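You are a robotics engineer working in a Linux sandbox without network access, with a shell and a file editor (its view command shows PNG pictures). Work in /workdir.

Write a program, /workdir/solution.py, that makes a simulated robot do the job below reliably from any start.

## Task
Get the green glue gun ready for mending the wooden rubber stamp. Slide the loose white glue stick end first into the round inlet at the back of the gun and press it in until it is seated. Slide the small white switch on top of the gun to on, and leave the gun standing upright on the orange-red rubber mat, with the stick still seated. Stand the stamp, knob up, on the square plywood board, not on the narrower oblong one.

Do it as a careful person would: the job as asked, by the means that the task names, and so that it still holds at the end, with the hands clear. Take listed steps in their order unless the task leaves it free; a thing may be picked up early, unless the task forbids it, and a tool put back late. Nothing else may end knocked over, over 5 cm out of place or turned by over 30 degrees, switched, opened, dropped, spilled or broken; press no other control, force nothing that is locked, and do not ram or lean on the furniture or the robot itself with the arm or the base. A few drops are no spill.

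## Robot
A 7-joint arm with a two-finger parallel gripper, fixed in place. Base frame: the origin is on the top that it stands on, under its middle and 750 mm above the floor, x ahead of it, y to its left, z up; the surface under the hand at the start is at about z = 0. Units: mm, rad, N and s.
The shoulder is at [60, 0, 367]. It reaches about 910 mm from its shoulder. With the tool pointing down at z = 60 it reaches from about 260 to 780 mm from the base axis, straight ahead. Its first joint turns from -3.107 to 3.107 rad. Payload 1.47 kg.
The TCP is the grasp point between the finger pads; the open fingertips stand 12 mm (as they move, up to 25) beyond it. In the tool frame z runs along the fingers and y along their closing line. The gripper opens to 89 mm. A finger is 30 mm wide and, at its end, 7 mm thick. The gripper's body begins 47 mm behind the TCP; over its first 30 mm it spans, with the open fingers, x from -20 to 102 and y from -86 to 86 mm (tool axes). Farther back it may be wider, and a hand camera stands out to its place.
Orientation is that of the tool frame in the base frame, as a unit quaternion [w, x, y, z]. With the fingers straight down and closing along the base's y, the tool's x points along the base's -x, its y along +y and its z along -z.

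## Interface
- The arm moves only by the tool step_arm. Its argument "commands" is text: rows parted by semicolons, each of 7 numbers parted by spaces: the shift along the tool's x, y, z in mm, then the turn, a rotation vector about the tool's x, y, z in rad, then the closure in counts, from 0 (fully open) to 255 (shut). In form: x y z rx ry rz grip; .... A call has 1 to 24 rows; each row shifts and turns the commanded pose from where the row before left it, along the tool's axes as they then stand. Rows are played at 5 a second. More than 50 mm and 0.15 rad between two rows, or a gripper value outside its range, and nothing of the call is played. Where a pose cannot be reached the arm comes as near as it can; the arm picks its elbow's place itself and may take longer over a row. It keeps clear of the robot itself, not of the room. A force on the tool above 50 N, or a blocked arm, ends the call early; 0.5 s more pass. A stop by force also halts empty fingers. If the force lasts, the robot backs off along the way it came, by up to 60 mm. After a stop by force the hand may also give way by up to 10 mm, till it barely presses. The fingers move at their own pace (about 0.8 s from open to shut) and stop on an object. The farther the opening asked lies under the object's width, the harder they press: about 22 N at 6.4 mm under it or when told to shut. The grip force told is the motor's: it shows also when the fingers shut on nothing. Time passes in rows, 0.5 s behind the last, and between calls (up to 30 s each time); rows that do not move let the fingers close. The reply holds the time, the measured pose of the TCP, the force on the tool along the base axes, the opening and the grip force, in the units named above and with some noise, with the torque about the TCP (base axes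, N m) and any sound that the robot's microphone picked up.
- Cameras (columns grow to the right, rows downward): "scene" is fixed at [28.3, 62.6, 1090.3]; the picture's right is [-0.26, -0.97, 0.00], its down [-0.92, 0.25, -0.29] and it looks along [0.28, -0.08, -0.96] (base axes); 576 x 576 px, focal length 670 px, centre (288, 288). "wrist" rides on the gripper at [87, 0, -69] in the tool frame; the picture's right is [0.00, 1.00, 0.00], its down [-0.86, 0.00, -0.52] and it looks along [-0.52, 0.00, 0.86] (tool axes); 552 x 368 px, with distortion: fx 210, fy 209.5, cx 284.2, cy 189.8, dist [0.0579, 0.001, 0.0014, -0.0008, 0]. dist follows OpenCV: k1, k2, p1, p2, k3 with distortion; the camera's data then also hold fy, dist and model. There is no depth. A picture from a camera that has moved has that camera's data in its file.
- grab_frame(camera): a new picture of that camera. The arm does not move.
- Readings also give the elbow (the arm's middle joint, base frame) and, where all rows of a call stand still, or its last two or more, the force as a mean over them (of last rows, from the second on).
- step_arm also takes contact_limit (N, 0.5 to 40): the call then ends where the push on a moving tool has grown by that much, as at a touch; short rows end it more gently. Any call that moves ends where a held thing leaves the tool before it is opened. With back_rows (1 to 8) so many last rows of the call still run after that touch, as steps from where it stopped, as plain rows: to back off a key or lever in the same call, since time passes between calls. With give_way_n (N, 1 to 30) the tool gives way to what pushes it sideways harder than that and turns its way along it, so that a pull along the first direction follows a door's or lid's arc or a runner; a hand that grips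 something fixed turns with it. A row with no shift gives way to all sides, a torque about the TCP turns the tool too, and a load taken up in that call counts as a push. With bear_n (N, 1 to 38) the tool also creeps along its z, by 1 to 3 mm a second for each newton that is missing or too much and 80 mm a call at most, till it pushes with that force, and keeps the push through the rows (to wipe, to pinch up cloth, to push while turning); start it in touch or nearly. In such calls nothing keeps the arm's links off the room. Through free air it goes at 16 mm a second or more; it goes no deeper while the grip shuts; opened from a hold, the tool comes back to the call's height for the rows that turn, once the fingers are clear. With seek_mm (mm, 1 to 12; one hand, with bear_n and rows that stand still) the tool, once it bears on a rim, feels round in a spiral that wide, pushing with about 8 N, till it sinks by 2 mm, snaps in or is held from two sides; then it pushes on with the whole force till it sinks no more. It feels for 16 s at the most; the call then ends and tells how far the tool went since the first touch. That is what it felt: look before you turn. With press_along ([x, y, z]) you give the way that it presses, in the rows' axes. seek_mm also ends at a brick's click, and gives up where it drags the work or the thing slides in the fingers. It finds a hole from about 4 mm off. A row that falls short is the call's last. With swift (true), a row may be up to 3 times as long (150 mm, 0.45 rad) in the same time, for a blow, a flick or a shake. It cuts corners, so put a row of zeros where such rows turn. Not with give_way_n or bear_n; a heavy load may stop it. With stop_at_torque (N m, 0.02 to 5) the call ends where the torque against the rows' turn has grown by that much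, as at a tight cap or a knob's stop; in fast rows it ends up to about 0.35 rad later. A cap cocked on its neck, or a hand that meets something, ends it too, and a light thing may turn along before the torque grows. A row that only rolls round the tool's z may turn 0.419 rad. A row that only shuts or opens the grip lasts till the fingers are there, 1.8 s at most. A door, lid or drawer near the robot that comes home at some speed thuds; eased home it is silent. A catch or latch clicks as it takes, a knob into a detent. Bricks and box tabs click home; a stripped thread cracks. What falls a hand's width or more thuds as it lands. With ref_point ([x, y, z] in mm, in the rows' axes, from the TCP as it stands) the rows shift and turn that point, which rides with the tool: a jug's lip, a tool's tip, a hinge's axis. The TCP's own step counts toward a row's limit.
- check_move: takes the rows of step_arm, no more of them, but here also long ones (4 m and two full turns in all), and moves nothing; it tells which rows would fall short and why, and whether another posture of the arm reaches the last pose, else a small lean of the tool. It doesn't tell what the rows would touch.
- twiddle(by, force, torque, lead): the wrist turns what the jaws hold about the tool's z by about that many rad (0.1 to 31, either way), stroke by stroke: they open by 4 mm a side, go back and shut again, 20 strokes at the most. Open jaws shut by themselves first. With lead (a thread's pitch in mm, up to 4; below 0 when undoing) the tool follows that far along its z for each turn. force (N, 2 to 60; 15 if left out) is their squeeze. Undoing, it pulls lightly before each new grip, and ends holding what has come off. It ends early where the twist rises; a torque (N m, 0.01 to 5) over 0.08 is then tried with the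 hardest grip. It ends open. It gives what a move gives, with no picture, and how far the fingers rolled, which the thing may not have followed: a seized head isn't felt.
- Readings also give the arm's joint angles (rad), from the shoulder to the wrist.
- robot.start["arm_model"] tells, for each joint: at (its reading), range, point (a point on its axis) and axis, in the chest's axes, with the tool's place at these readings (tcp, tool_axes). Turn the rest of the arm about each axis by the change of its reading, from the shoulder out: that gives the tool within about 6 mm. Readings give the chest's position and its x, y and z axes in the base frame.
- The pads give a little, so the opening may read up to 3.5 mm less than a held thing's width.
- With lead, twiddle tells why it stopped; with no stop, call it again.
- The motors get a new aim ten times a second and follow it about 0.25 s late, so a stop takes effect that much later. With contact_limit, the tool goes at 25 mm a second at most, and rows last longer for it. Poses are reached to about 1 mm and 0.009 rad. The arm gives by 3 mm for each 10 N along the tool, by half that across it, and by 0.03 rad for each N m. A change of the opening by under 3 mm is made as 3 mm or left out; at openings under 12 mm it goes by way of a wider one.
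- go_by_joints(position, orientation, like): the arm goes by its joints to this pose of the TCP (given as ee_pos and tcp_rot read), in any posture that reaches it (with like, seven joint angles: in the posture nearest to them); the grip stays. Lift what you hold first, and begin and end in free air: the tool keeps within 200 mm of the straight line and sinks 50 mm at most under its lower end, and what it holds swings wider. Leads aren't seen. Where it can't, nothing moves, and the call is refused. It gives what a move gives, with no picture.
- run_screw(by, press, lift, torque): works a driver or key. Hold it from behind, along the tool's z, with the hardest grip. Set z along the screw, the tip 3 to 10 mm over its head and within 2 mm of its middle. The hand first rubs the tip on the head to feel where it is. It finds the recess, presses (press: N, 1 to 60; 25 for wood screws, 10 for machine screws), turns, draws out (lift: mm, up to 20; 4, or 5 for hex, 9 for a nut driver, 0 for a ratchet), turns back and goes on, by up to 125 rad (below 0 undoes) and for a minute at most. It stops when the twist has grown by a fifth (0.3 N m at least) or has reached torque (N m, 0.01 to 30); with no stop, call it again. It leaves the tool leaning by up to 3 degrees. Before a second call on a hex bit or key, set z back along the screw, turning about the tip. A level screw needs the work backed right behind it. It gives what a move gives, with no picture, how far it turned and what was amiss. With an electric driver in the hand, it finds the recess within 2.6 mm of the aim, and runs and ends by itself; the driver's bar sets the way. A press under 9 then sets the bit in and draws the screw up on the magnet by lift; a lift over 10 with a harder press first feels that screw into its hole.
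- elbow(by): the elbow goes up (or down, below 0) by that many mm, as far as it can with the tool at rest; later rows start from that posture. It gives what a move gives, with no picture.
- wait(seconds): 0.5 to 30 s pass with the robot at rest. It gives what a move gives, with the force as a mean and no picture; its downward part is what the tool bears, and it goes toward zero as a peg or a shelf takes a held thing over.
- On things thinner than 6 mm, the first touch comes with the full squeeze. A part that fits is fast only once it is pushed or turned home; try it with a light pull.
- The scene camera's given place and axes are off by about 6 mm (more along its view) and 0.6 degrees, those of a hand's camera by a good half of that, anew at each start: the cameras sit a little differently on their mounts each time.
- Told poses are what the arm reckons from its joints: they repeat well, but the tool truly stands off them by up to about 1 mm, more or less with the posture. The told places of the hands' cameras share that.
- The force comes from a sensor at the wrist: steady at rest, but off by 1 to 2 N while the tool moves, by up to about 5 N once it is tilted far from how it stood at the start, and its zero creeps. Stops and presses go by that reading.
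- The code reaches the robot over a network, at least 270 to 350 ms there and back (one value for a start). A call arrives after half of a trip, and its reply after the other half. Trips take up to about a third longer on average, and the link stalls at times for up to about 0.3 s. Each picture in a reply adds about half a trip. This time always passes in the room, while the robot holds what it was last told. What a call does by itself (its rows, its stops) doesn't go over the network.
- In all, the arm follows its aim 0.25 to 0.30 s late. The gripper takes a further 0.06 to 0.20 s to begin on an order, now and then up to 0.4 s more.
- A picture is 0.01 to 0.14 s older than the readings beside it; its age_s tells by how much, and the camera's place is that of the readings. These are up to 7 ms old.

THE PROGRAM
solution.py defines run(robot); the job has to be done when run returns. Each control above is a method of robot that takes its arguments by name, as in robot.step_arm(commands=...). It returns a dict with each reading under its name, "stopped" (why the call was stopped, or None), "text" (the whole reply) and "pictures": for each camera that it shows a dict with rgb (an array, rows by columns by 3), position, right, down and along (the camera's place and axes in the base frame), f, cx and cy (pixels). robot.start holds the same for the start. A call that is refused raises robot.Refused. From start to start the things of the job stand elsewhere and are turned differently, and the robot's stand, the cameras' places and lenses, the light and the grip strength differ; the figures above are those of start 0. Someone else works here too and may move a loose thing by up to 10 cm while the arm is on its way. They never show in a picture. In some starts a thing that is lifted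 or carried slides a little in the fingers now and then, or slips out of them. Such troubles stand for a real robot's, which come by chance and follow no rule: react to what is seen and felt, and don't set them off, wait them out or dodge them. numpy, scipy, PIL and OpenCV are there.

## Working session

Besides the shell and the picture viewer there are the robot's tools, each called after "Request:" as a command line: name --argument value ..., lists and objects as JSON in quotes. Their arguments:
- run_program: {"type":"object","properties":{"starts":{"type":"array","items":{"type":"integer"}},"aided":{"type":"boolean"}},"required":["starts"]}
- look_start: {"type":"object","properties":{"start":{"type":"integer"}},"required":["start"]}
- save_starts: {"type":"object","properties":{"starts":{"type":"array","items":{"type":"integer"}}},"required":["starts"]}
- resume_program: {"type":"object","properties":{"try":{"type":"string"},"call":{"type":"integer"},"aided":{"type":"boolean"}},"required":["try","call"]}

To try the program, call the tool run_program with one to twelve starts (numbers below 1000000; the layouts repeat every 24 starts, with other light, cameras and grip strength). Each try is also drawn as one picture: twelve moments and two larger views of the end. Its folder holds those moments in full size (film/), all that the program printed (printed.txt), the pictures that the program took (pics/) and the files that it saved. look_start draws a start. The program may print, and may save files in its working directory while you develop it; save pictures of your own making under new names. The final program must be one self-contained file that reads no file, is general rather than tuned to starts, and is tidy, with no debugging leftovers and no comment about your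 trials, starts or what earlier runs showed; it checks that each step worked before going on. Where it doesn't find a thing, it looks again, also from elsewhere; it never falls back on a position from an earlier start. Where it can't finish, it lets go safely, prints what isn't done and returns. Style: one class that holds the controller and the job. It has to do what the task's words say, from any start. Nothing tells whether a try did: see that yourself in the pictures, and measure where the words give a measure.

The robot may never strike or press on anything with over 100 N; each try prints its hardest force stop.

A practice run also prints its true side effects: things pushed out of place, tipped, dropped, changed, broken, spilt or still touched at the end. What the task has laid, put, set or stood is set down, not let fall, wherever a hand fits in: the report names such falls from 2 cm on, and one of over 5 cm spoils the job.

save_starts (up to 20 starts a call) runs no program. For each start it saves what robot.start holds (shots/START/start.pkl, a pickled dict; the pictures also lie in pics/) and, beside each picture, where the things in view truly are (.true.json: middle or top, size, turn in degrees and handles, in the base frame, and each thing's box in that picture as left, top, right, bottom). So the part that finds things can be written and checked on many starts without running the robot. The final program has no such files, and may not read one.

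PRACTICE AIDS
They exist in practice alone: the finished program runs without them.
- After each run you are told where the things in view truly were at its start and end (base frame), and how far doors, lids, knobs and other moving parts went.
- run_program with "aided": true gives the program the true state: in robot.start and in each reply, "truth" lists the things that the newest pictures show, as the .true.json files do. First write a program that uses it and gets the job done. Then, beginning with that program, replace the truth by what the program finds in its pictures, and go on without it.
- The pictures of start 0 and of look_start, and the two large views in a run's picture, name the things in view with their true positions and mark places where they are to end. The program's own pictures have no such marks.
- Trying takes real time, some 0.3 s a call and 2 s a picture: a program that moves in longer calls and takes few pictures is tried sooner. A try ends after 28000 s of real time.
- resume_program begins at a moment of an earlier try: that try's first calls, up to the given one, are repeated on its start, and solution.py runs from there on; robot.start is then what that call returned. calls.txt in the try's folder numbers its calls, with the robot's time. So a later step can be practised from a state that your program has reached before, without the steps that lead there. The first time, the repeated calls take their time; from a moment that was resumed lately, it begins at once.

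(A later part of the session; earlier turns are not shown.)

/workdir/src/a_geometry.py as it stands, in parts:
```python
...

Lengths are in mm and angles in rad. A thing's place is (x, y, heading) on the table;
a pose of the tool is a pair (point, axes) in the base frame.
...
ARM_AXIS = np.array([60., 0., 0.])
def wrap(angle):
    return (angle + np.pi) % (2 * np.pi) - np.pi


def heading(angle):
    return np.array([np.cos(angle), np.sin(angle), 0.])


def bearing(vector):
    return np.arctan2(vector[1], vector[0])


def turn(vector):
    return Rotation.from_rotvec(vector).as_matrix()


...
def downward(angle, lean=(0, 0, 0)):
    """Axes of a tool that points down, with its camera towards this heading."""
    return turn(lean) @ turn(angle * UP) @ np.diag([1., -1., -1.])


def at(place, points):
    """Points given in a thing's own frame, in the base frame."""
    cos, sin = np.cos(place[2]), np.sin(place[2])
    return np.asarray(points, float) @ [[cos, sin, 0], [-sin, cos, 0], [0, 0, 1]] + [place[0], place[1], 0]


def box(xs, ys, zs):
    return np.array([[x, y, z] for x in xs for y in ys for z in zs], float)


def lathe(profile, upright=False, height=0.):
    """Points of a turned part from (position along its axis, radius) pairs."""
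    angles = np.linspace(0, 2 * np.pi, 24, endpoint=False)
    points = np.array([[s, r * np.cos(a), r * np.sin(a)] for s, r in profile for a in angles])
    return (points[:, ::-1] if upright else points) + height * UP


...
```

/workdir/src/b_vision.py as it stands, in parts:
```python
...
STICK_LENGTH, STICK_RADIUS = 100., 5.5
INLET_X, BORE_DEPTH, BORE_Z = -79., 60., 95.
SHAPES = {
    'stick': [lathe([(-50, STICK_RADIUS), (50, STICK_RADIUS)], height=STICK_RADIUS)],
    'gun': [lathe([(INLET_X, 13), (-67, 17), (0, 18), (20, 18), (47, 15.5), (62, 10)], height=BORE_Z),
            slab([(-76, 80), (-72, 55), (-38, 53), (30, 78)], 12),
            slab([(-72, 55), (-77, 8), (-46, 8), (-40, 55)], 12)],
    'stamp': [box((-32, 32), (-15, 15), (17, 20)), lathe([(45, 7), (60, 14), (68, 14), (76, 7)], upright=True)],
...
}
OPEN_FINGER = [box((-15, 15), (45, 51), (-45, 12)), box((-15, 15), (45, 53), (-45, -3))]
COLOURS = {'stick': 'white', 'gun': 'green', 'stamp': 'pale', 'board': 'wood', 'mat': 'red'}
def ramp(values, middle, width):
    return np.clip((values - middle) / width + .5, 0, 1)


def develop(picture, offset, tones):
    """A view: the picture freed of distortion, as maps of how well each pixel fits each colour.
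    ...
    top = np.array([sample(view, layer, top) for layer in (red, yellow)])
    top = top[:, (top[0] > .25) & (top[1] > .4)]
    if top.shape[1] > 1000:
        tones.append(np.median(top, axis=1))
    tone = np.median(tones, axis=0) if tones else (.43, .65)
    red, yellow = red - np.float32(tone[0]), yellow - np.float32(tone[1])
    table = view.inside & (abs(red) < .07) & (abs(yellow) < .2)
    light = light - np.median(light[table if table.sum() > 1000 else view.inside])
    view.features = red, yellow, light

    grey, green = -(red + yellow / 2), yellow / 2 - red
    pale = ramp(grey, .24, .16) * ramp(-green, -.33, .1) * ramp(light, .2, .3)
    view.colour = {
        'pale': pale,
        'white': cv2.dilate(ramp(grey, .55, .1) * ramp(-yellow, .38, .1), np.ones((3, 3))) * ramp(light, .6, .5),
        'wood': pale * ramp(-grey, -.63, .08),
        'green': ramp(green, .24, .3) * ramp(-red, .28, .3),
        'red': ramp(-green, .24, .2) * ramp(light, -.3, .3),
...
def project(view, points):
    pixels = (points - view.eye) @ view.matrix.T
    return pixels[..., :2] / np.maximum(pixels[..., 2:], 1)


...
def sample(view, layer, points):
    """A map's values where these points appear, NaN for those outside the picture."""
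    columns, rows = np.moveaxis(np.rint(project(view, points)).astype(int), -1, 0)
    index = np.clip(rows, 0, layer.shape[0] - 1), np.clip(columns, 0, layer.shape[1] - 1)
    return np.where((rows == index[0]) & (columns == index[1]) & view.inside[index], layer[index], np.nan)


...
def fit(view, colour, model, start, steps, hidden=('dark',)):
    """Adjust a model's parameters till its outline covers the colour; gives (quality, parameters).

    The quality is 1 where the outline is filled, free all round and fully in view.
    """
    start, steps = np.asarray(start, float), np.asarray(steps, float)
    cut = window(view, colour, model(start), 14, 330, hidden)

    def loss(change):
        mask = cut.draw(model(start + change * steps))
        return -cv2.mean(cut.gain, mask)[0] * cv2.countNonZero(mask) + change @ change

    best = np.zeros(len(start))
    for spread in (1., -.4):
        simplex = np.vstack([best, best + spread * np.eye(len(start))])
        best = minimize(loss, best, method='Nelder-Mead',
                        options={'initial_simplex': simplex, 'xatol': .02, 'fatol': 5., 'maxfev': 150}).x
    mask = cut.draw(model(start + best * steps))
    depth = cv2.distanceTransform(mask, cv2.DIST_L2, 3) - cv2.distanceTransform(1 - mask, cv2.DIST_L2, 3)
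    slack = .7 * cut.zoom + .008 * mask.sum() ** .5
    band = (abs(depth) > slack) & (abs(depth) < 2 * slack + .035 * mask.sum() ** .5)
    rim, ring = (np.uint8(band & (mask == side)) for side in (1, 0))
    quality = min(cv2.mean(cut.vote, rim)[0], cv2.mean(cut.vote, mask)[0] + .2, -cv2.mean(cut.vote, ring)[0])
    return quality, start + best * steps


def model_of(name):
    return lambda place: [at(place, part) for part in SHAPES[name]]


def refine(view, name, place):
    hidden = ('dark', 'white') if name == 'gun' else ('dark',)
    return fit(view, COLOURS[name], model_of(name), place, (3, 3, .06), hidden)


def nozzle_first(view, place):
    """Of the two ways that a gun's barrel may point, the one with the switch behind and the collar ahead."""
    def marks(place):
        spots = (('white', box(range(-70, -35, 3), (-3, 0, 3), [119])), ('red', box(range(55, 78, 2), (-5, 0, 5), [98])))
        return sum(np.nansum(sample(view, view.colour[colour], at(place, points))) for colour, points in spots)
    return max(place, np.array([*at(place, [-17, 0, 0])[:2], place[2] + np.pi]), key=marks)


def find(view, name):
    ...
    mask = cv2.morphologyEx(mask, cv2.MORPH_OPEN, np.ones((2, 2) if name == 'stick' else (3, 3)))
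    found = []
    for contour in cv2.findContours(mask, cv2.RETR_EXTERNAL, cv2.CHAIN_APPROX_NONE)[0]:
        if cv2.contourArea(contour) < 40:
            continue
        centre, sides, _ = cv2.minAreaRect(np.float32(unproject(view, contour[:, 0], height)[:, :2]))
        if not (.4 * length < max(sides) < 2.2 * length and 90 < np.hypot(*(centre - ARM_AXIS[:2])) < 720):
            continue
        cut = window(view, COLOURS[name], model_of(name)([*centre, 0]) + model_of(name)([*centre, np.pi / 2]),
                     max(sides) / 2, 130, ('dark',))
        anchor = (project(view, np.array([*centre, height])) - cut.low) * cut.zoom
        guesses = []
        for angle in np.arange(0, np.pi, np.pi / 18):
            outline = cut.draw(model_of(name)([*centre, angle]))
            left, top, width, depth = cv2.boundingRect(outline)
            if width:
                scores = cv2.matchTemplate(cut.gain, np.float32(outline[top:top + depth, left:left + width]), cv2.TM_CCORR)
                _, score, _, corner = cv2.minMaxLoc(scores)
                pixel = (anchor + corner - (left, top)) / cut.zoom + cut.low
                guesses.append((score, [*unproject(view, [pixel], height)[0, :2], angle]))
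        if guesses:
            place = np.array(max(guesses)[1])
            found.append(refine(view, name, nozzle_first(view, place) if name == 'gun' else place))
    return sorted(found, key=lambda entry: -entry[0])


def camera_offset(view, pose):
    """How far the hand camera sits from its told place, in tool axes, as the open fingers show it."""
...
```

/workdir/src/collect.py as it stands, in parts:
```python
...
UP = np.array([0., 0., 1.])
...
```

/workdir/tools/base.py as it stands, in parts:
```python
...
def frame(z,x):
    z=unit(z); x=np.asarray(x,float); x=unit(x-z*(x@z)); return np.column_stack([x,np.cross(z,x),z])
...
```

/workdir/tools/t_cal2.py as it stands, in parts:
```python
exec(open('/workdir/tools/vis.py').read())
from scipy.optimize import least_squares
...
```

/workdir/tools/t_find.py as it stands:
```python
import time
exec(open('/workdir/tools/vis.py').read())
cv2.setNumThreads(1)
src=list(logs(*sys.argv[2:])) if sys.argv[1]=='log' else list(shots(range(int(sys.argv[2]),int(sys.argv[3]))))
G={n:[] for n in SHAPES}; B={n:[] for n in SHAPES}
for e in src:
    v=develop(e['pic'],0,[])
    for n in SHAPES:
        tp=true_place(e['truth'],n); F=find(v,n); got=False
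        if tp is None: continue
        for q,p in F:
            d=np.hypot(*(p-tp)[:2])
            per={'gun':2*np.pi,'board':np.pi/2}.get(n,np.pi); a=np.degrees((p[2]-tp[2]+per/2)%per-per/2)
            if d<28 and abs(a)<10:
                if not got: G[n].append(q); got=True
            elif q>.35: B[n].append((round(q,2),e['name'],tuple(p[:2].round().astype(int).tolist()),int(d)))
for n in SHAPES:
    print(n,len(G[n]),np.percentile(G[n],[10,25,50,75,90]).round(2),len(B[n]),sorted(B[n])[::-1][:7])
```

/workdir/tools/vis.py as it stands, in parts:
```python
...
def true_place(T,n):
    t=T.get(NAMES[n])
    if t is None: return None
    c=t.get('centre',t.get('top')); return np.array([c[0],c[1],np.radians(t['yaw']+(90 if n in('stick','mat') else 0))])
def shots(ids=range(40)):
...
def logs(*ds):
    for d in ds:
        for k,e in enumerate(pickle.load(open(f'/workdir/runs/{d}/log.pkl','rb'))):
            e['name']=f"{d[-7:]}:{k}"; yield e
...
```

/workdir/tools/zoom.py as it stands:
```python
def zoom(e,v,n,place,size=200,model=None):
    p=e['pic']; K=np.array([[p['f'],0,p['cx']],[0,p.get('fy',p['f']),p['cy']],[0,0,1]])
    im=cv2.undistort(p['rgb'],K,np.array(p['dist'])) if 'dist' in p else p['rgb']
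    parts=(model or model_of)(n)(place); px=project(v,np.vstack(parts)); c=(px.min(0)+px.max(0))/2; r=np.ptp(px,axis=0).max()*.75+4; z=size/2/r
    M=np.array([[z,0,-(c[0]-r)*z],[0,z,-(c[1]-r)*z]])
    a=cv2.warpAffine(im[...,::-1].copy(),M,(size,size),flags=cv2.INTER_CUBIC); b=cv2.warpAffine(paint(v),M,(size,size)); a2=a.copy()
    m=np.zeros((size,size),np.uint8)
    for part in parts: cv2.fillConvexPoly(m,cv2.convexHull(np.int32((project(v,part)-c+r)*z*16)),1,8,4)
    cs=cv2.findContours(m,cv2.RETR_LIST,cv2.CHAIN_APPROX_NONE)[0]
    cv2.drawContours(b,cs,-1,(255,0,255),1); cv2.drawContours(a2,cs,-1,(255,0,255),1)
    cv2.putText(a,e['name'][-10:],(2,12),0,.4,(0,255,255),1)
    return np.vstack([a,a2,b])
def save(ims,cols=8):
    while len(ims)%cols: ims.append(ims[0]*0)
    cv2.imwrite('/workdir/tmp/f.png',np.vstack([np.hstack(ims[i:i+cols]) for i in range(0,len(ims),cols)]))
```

```bash
cd /workdir && sed -i 's/(45, 51), (-45, 12)), box((-15, 15), (45, 53), (-45, -3))/(45, 51), (-45, 10.3)), box((-15, 15), (45, 53), (-45, -4.7))/' src/b_vision.py && python - <<'E'
exec(open('tools/vis.py').read())
def rel(a,P): return (np.array([P[0]-a[0],P[1]-a[1],0])@turn(a[2]*UP))[:2]
for e in shots(range(24)):
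    if e['cam']!='scene': continue
    T=e['truth']; P={n:true_place(T,n) for n in SHAPES}
    s=P['stick']; u=heading(s[2]); 
    # brush top from the stick frame
    line=f"{e['name']:>3}"
    g=P['gun']; gp=np.array([rel(s,at(g,[x,0,0])) for x in range(-88,90,4)]); k=np.argmin(np.hypot(*gp.T))
    line+=f" stick: gun {gp[k].round()}"
    if P['stamp'] is not None: line+=f" stamp {rel(s,P['stamp']).round()} | stamp in gun {rel(g,P['stamp']).round()}"
    if P['mat'] is not None:
        m=P['mat']; line+=f" | mat r {np.hypot(m[0]-60,m[1]):.0f} plate corner in mat {rel(m,[138,-132]).round()}"
    b=T.get('flat paste brush')
    if b and P['stamp'] is not None and P['board'] is not None:
        c=np.array(b['centre'][:2]); line+=f" | brush-stamp {np.hypot(*(c-P['stamp'][:2])):.0f} board {np.hypot(*(c-P['board'][:2])):.0f}"
    print(line.replace('.',''))
E
```

```text
 0s stick: gun [ 188 -115] stamp [-292   60] | stamp in gun [ 416 -392] | mat r 228 plate corner in mat [75 -3] | brush-stamp 394 board 118
 1s stick: gun [ 98 -52] stamp [-136  147] | stamp in gun [ 372 -117] | mat r 292 plate corner in mat [ -15 -232] | brush-stamp 223 board 226
 2s stick: gun [183 -80] stamp [-190   99] | stamp in gun [   7 -413] | mat r 232 plate corner in mat [-91 -36]
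 3s stick: gun [177 -97] stamp [-78 222] | stamp in gun [175 377] | mat r 229 plate corner in mat [-153  -67]
 4s stick: gun [ 245 -120] stamp [-137  -38] | stamp in gun [-138  380] | mat r 246 plate corner in mat [-35 -90]
 5s stick: gun [177 -11] stamp [-118  200] | stamp in gun [247 306] | mat r 330 plate corner in mat [215  -4]
 6s stick: gun [228   6] stamp [-67 267] | stamp in gun [350 286] | mat r 475 plate corner in mat [368 -38]
 7s stick: gun [ 203 -113] stamp [ 68 135] | stamp in gun [-283  205] | mat r 407 plate corner in mat [-248  -59] | brush-stamp 196 board 191
 8s stick: gun [ 138 -150] stamp [83 47] | stamp in gun [ 163 -190] | mat r 368 plate corner in mat [-239  128]
 9s stick: gun [ 37 -63] stamp [-196 -103] | stamp in gun [299 106] | mat r 495 plate corner in mat [ 301 -163]
10s stick: gun [103  -1] stamp [-266   81] | stamp in gun [459  76] | mat r 267 plate corner in mat [-118  -14]
11s stick: gun [173 -19] stamp [ 12 106] | stamp in gun [291  14] | mat r 398 plate corner in mat [208 257] | brush-stamp 214 board 303
12s stick: gun [ 104 -117] stamp [-112 -104] | stamp in gun [ 216 -154] | mat r 502 plate corner in mat [-287  204]
13s stick: gun [ 175 -140] stamp [-113   16] | stamp in gun [ 193 -310] | mat r 249 plate corner in mat [-45 112] | brush-stamp 327 board 241
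14s stick: gun [168  21] stamp [24 56] | stamp in gun [164 128] | mat r 313 plate corner in mat [-168 -211]
15s stick: gun [-33 -66] stamp [-211  -60] | stamp in gun [243  73] | mat r 496 plate corner in mat [-127  319] | brush-stamp 437 board 134
16s stick: gun [139 -75] stamp [-185   13] | stamp in gun [-341  221] | mat r 239 plate corner in mat [-79 -36] | brush-stamp 360 board 225
17s stick: gun [  -4 -148] stamp [-65 -67] | stamp in gun [162 -69] | mat r 546 plate corner in mat [-245  307]
18s stick: gun [  80 -126] stamp [-363  144] | stamp in gun [-575  181] | mat r 277 plate corner in mat [123 -19] | brush-stamp 407 board 358
19s stick: gun [167 -92] stamp [34 91] | stamp in gun [-273  130] | mat r 319 plate corner in mat [-119 -223]
20s stick: gun [266 -41] stamp [-174  -78] | stamp in gun [-37 428] | mat r 391 plate corner in mat [-152  182]
21s stick: gun [  85 -107] stamp [-270  -77] | stamp in gun [-427  109] | mat r 536 plate corner in mat [  61 -378]
22s stick: gun [  63 -123] stamp [-120 -112] | stamp in gun [202 -92] | mat r 326 plate corner in mat [ 60 162]
23s stick: gun [217 -29] stamp [-33 -59] | stamp in gun [-302 -133] | mat r 290 plate corner in mat [126 -64] | brush-stamp 381 board 213
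```

```bash
cd /workdir
python - <<'E'
s=open('src/a_geometry.py').read()
s=s.replace("A thing's place is (x, y, heading) on the table;","A thing's place is (x, y, heading, height of its support);")
s=s.replace("+ [place[0], place[1], 0]","+ [place[0], place[1], place[3]]\n\n\ndef within(place, points):\n    \"\"\"Points given in the base frame, in a thing's own frame.\"\"\"\n    return (points - at(place, [0, 0, 0])) @ turn(place[2] * UP)\n\n\ndef apart(first, second):\n    return np.hypot(first[0] - second[0], first[1] - second[1])")
open('src/a_geometry.py','w').write(s)
s=open('src/b_vision.py').read()
s=s.replace('''    start, steps = np.asarray(start, float), np.asarray(steps, float)
''','''    start, steps = np.asarray(start, float), np.diag(steps)[np.nonzero(steps)]
''').replace("change * steps","change @ steps").replace("best * steps","best @ steps").replace("best = np.zeros(len(start))","best = np.zeros(len(steps))").replace("np.eye(len(start))","np.eye(len(steps))")
s=s.replace("Adjust a model's parameters till its outline covers the colour; gives (quality, parameters).\n\n    The quality","Adjust a model's parameters till its outline covers the colour; gives (quality, parameters).\n\n    Parameters with a step of 0 stay fixed. The quality")
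s=s.replace("def refine(view, name, place):","def refine(view, name, place, steps=(3, 3, .06, 0)):").replace("place, (3, 3, .06), hidden)","place, steps, hidden)")
s=s.replace("place[2] + np.pi])","place[2] + np.pi, place[3]])").replace("[*centre, 0])","[*centre, 0, 0])").replace("[*centre, np.pi / 2])","[*centre, np.pi / 2, 0])").replace("[*centre, angle]","[*centre, angle, 0]").replace("[0, :2], angle]","[0, :2], angle, 0]")
s=s.replace("    view.features = red, yellow, light\n","")
s=s.replace("""        'wood':""","""        'bright': ramp(light, .5, .2),
        'wood':""")
s+='''

def stick_in_gun(view, gun):
    """How far the stick stands out of the gun's inlet; None where the inlet is empty."""
    def tail(length):
        return [at(gun, lathe([(INLET_X - length[0], STICK_RADIUS), (INLET_X, STICK_RADIUS)], height=BORE_Z - 1))]

    lengths = np.arange(12, 110, 2.)
    line = at(gun, box(INLET_X - lengths, [0], [BORE_Z]))
    white = np.nan_to_num(sample(view, view.colour['white'], line)) > .4
    if white[:12].mean() < .75:
        return None
    quality, length = fit(view, 'white', tail, [lengths[np.argmax(np.cumsum(white - .5))] - 3], [2], ('dark', 'green'))
    return length[0]


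def switch_travel(view, gun):
    """How far the gun's switch stands from off; None where it is not seen."""
    def switch(travel):
        return [at(gun, box(SWITCH_X + travel[0] + np.array([-6, 6]), travel[1] + np.array([-5, 5]), (113, 120.5)))]

    quality, travel = fit(view, 'white', switch, [SWITCH_STROKE / 2, 0], [3, 1])
    return travel[0] if quality > .2 else None


def stick_in_hand(view, pose, hold, steps):
    """Fit the held stick: hold is its tip in the tool's frame and its pitch."""
    def stick(hold):
        points = lathe([(-STICK_LENGTH, STICK_RADIUS), (0, STICK_RADIUS)]) @ turn([0, hold[3], 0]).T
        return [pose[0] + (points + hold[:3]) @ pose[1].T]

    front = SimpleNamespace(**vars(view))
    front.inside = view.inside.copy()
    front.inside[int(project(view, pose[0] + pose[1] @ [20, 0, 21])[1]):] = False
    return fit(front, 'white', stick, hold, steps, hidden=()) if front.inside.any() else (0, hold)


def trace_cord(views, gun):
    """Follow the gun's cord; gives a point far along it and the angle it winds round the gun's foot."""
    lines = []
    for view in views:
        dark = view.colour['dark']
        covered = cv2.dilate(np.maximum(view.colour['green'], cv2.erode(dark, np.ones((7, 7)))), np.ones((9, 9)))
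        lines.append(np.where(covered > .5, np.nan, cv2.dilate(dark, np.ones((3, 3)))))
    foot = at(gun, [-59, 0, 0])
    beam = np.array([[*at(gun, [-90, 0, 0])[:2], gun[2] + np.pi, 0, 0]])   # x, y, direction, winding, score
    best = beam[0]
    for _ in range(70):
        bends = np.tile([-.4, -.2, 0, .2, .4], len(beam))
        beam = np.repeat(beam, 5, axis=0)
        before = bearing((beam[:, :2] - foot[:2]).T)
        beam[:, 2] += bends
        beam[:, :2] += 6 * np.column_stack([np.cos(beam[:, 2]), np.sin(beam[:, 2])])
        beam[:, 3] += wrap(bearing((beam[:, :2] - foot[:2]).T) - before)
        points = np.column_stack([beam[:, :2], np.full(len(beam), 3)])
        dark = np.fmax.reduce([sample(view, line, points) for view, line in zip(views, lines)])
        beam[:, 4] += np.where(np.isnan(dark), -.15, np.minimum(8 * dark - 3, 1)) - abs(bends) / 2
        beam = beam[np.argsort(-beam[:, 4])]
        beam = beam[np.sort(np.unique(np.rint(beam[:, :3] / (3, 3, .2)), axis=0, return_index=True)[1])][:300]
        best = max(best, beam[0].copy(), key=lambda state: state[4])
        beam = beam[beam[:, 4] > best[4] - 10]
        if not len(beam):
            break
    return np.array([*best[:2], 0]) + 100 * heading(gun[2] + np.pi + best[3]), best[3]
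'''
s=s.replace("INLET_X, BORE_DEPTH, BORE_Z = -79., 60., 95.","INLET_X, BORE_DEPTH, BORE_Z = -79., 60., 95.\nSWITCH_X, SWITCH_STROKE = -55., 9.")
open('src/b_vision.py','w').write(s)
s=open('tools/vis.py').read().replace("else 0))])","else 0)),0])").replace("[ab]_","[abc]_")
open('tools/vis.py','w').write(s)
E
cat > src/c_plan.py <<'E'


# What takes up room: the robot's own stand and column, and the things as bodies.
STAND = [box((-138, 138), (-132, 215), (0, 102)), lathe([(0, 70), (450, 70)], upright=True) + ARM_AXIS]
BODIES = {
    'stick': SHAPES['stick'],
    'gun': [box((-80, 62), (-18, 18), (0, 121)), box((62, 89), (-7, 7), (0, 103)), box((30, 42), (-33, 33), (0, 50))],
    'stamp': [box((-32, 32), (-15, 15), (0, 20)), lathe([(0, 14), (76, 14)], upright=True)],
}
UNDERSIDES = {
    'gun': np.vstack([box((-88, -60, -30), (-22, 0, 22), [0]), box([40], (-33, 33), [0]), box((-10, 10), [0], [30]),
                      box((25, 45, 62), (-15, 15), [78]), box((75, 89, -100, -120), [0], [88])]),
    'stamp': box((-32, -11, 11, 32), (-15, 15), [0]),
}
CELL, CORNER, CELLS = 6., np.array([-330., -720.]), (190, 240)


def hand_points(opening):
    """The lowest points of the hand, in the tool's frame."""
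    half = opening / 2
    return np.vstack([box((-15, 15), (-half - 8, half + 8), [25]), box((-15, 15), (-half - 22, half + 22), [-12]),
                      box((-18, 18), (-half - 41, half + 41), [-30]), box((-35, 0, 35), (-45, 0, 45), [-55]),
                      box((60, 82, 104), (-22, 0, 22), [-48]), lathe([(-130, 62)], upright=True)[::3]])


def outline(view, parts, grow):
    mask = np.zeros(view.inside.shape, np.uint8)
    for part in parts:
        cv2.fillConvexPoly(mask, cv2.convexHull(np.int32(np.clip(project(view, part), -1e4, 1e4))), 1)
    return cv2.dilate(mask, np.ones((2 * grow + 1,) * 2)) > 0


def clutter_heights(views, places):
    """Heights of whatever else stands on the table: the room that no view shows to be empty."""
    levels = np.arange(18, 200, 20.)
    xs, ys = (CORNER[axis] + CELL * np.arange(CELLS[axis]) for axis in (0, 1))
    cells = np.stack(np.meshgrid(xs, ys, levels, indexing='ij'), axis=-1)
    empty, hits = np.zeros(cells.shape[:3], bool), np.zeros(cells.shape[:3], int)
    for view in views:
        flat, tall = ([part for name in names if name in places for part in model_of(name)(places[name])]
                      for names in (('mat', 'board', 'stick'), ('gun', 'stamp')))
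        solid = np.max([view.colour[name] for name in ('pale', 'bright', 'green', 'red')], axis=0) > .4
        solid &= ~outline(view, flat, 3)
        busy = cv2.dilate(np.uint8(solid | (view.colour['dark'] > .4)), np.ones((5, 5)))
        solid = cv2.dilate(np.uint8(solid & (view.colour['dark'] < .4) & ~outline(view, tall + STAND, 10)), np.ones((3, 3)))
        state = sample(view, busy + solid, cells)
        empty |= state == 0
        hits += state == 2
    return (((hits >= 2) & ~empty) * (levels + 10)).max(axis=2).astype(np.float32)


def height_map(clutter, places, without):
    """The heights to keep clear of, as they are and with a margin round them."""
    heights = clutter.copy()
    parts = [at(places[name], part) for name in BODIES if name in places and name != without for part in BODIES[name]]
    for part in parts + STAND:
        mask = np.zeros(CELLS, np.uint8)
        cv2.fillConvexPoly(mask, cv2.convexHull(np.int32(np.rint((part[:, :2] - CORNER) / CELL))[:, ::-1].copy()), 1)
        heights = np.maximum(heights, mask * np.float32(part[:, 2].max()))
    return [cv2.dilate(heights, cv2.getStructuringElement(cv2.MORPH_ELLIPSE, (size, size))) for size in (1, 3, 5, 9)]


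def intrusion(heights, points):
    """A measure of how deep in and how near to obstacles a set of points comes, for each set."""
    index = tuple(np.moveaxis(np.clip(np.rint((points[..., :2] - CORNER) / CELL).astype(int), 0, np.subtract(CELLS, 1)), -1, 0))
    return sum(weight * np.clip((layer[index] + 6 - points[..., 2]) * (layer[index] > 0), 0, 25).max(axis=-1)
               for layer, weight in zip(heights, (4, 2, 1, .25)))


def cramp(pose):
    """How far the wrist comes into the room round the robot's column, where the arm is short of reach."""
    return max(0, 225 - apart(pose[0] - 220 * pose[1][:, 2], ARM_AXIS))


def to_polar(pose, roll_near=0.):
    """A pose as azimuth, radius, height, the camera's roll away from outwards, and two angles of lean."""
    point, axes = pose
    azimuth = bearing(point - ARM_AXIS)
    axes = turn(-azimuth * UP) @ axes
    lean = np.cross(-UP, axes[:, 2])
    lean *= np.arccos(np.clip(-axes[2, 2], -1, 1)) / max(np.linalg.norm(lean), 1e-9)
    roll = roll_near + wrap(bearing(turn(-lean) @ axes[:, 0]) - roll_near)
    return np.array([azimuth, apart(point, ARM_AXIS), point[2], roll, *lean[:2]])


def from_polar(values):
    azimuth, radius, height, roll = values[:4]
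    return ARM_AXIS + radius * heading(azimuth) + height * UP, turn(azimuth * UP) @ downward(roll, [*values[4:], 0])


def tool_at(place, grasp):
    """The tool's pose for a grasp, which is a pose in the thing's own frame."""
    return at(place, grasp[0]), turn(place[2] * UP) @ grasp[1]


def route(start, goal, lift, bulge):
    """Places along a way round the robot from start to goal, lifted and bowed sideways."""
    share = np.linspace(0, 1, 21)[:, None]
    ends = np.array([[bearing(place[:2] - ARM_AXIS[:2]), apart(place, ARM_AXIS), place[2]] for place in (start, goal)])
    azimuth, radius, angle = (ends[0] + share * (ends[1] - ends[0])).T
    points = ARM_AXIS[:2] + radius[:, None] * np.column_stack([np.cos(azimuth), np.sin(azimuth)])
    points += bulge * np.sin(np.pi * share) * heading(bearing(goal[:2] - start[:2]) + np.pi / 2)[:2]
    return np.column_stack([points, angle, np.full(len(share), max(start[3], goal[3]) + lift)])
E
cat > tools/t_hull.py <<'E'
exec(open('/workdir/tools/vis.py').read())
import time
ims=[]
for d in sys.argv[1:]:
    E=[e for e in logs(d) if e['cam']=='wrist'][:6]; T=E[-1]['truth']; tones=[]
    V=[develop(e['pic'],0,tones) for e in E]; o=np.median([camera_offset(v,e['pose'])[1] for v,e in zip(V,E)],axis=0)
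    for v,e in zip(V,E): v.eye=v.eye+e['pose'][1]@o
    P={n:true_place(T,n) for n in SHAPES}; t=time.time(); C=clutter_heights(V,P); H=height_map(C,P,None)[0]; t=time.time()-t
    im=cv2.resize(cv2.applyColorMap(np.uint8(np.clip(H,0,200)*1.27),cv2.COLORMAP_TURBO)[::-1,::-1],None,fx=2,fy=2,interpolation=cv2.INTER_NEAREST)
    uv=lambda p:(int((CELLS[1]-1-(p[1]-CORNER[1])/CELL)*2),int((CELLS[0]-1-(p[0]-CORNER[0])/CELL)*2))
    for n,x in T.items():
        c=x.get('centre')
        if c and 'switch' not in n and 'trigger' not in n: cv2.putText(im,'.'+n.split()[-1],uv(c),0,.35,(255,255,255),1)
    far,w=trace_cord(V,P['gun']); cv2.line(im,uv(at(P['gun'],[-59,0,0])),uv(far),(255,255,255),1); cv2.putText(im,f'{d} wind {np.degrees(w):.0f}',(3,12),0,.45,(0,255,255),1)
    ims.append(im)
while len(ims)%3: ims.append(ims[0]*0)
cv2.imwrite('/workdir/tmp/f.png',np.vstack([np.hstack(ims[i:i+3]) for i in range(0,len(ims),3)])); print(t)
E
python tools/t_hull.py 019_start0 019_start13
```

```text
0.11753511428833008
```

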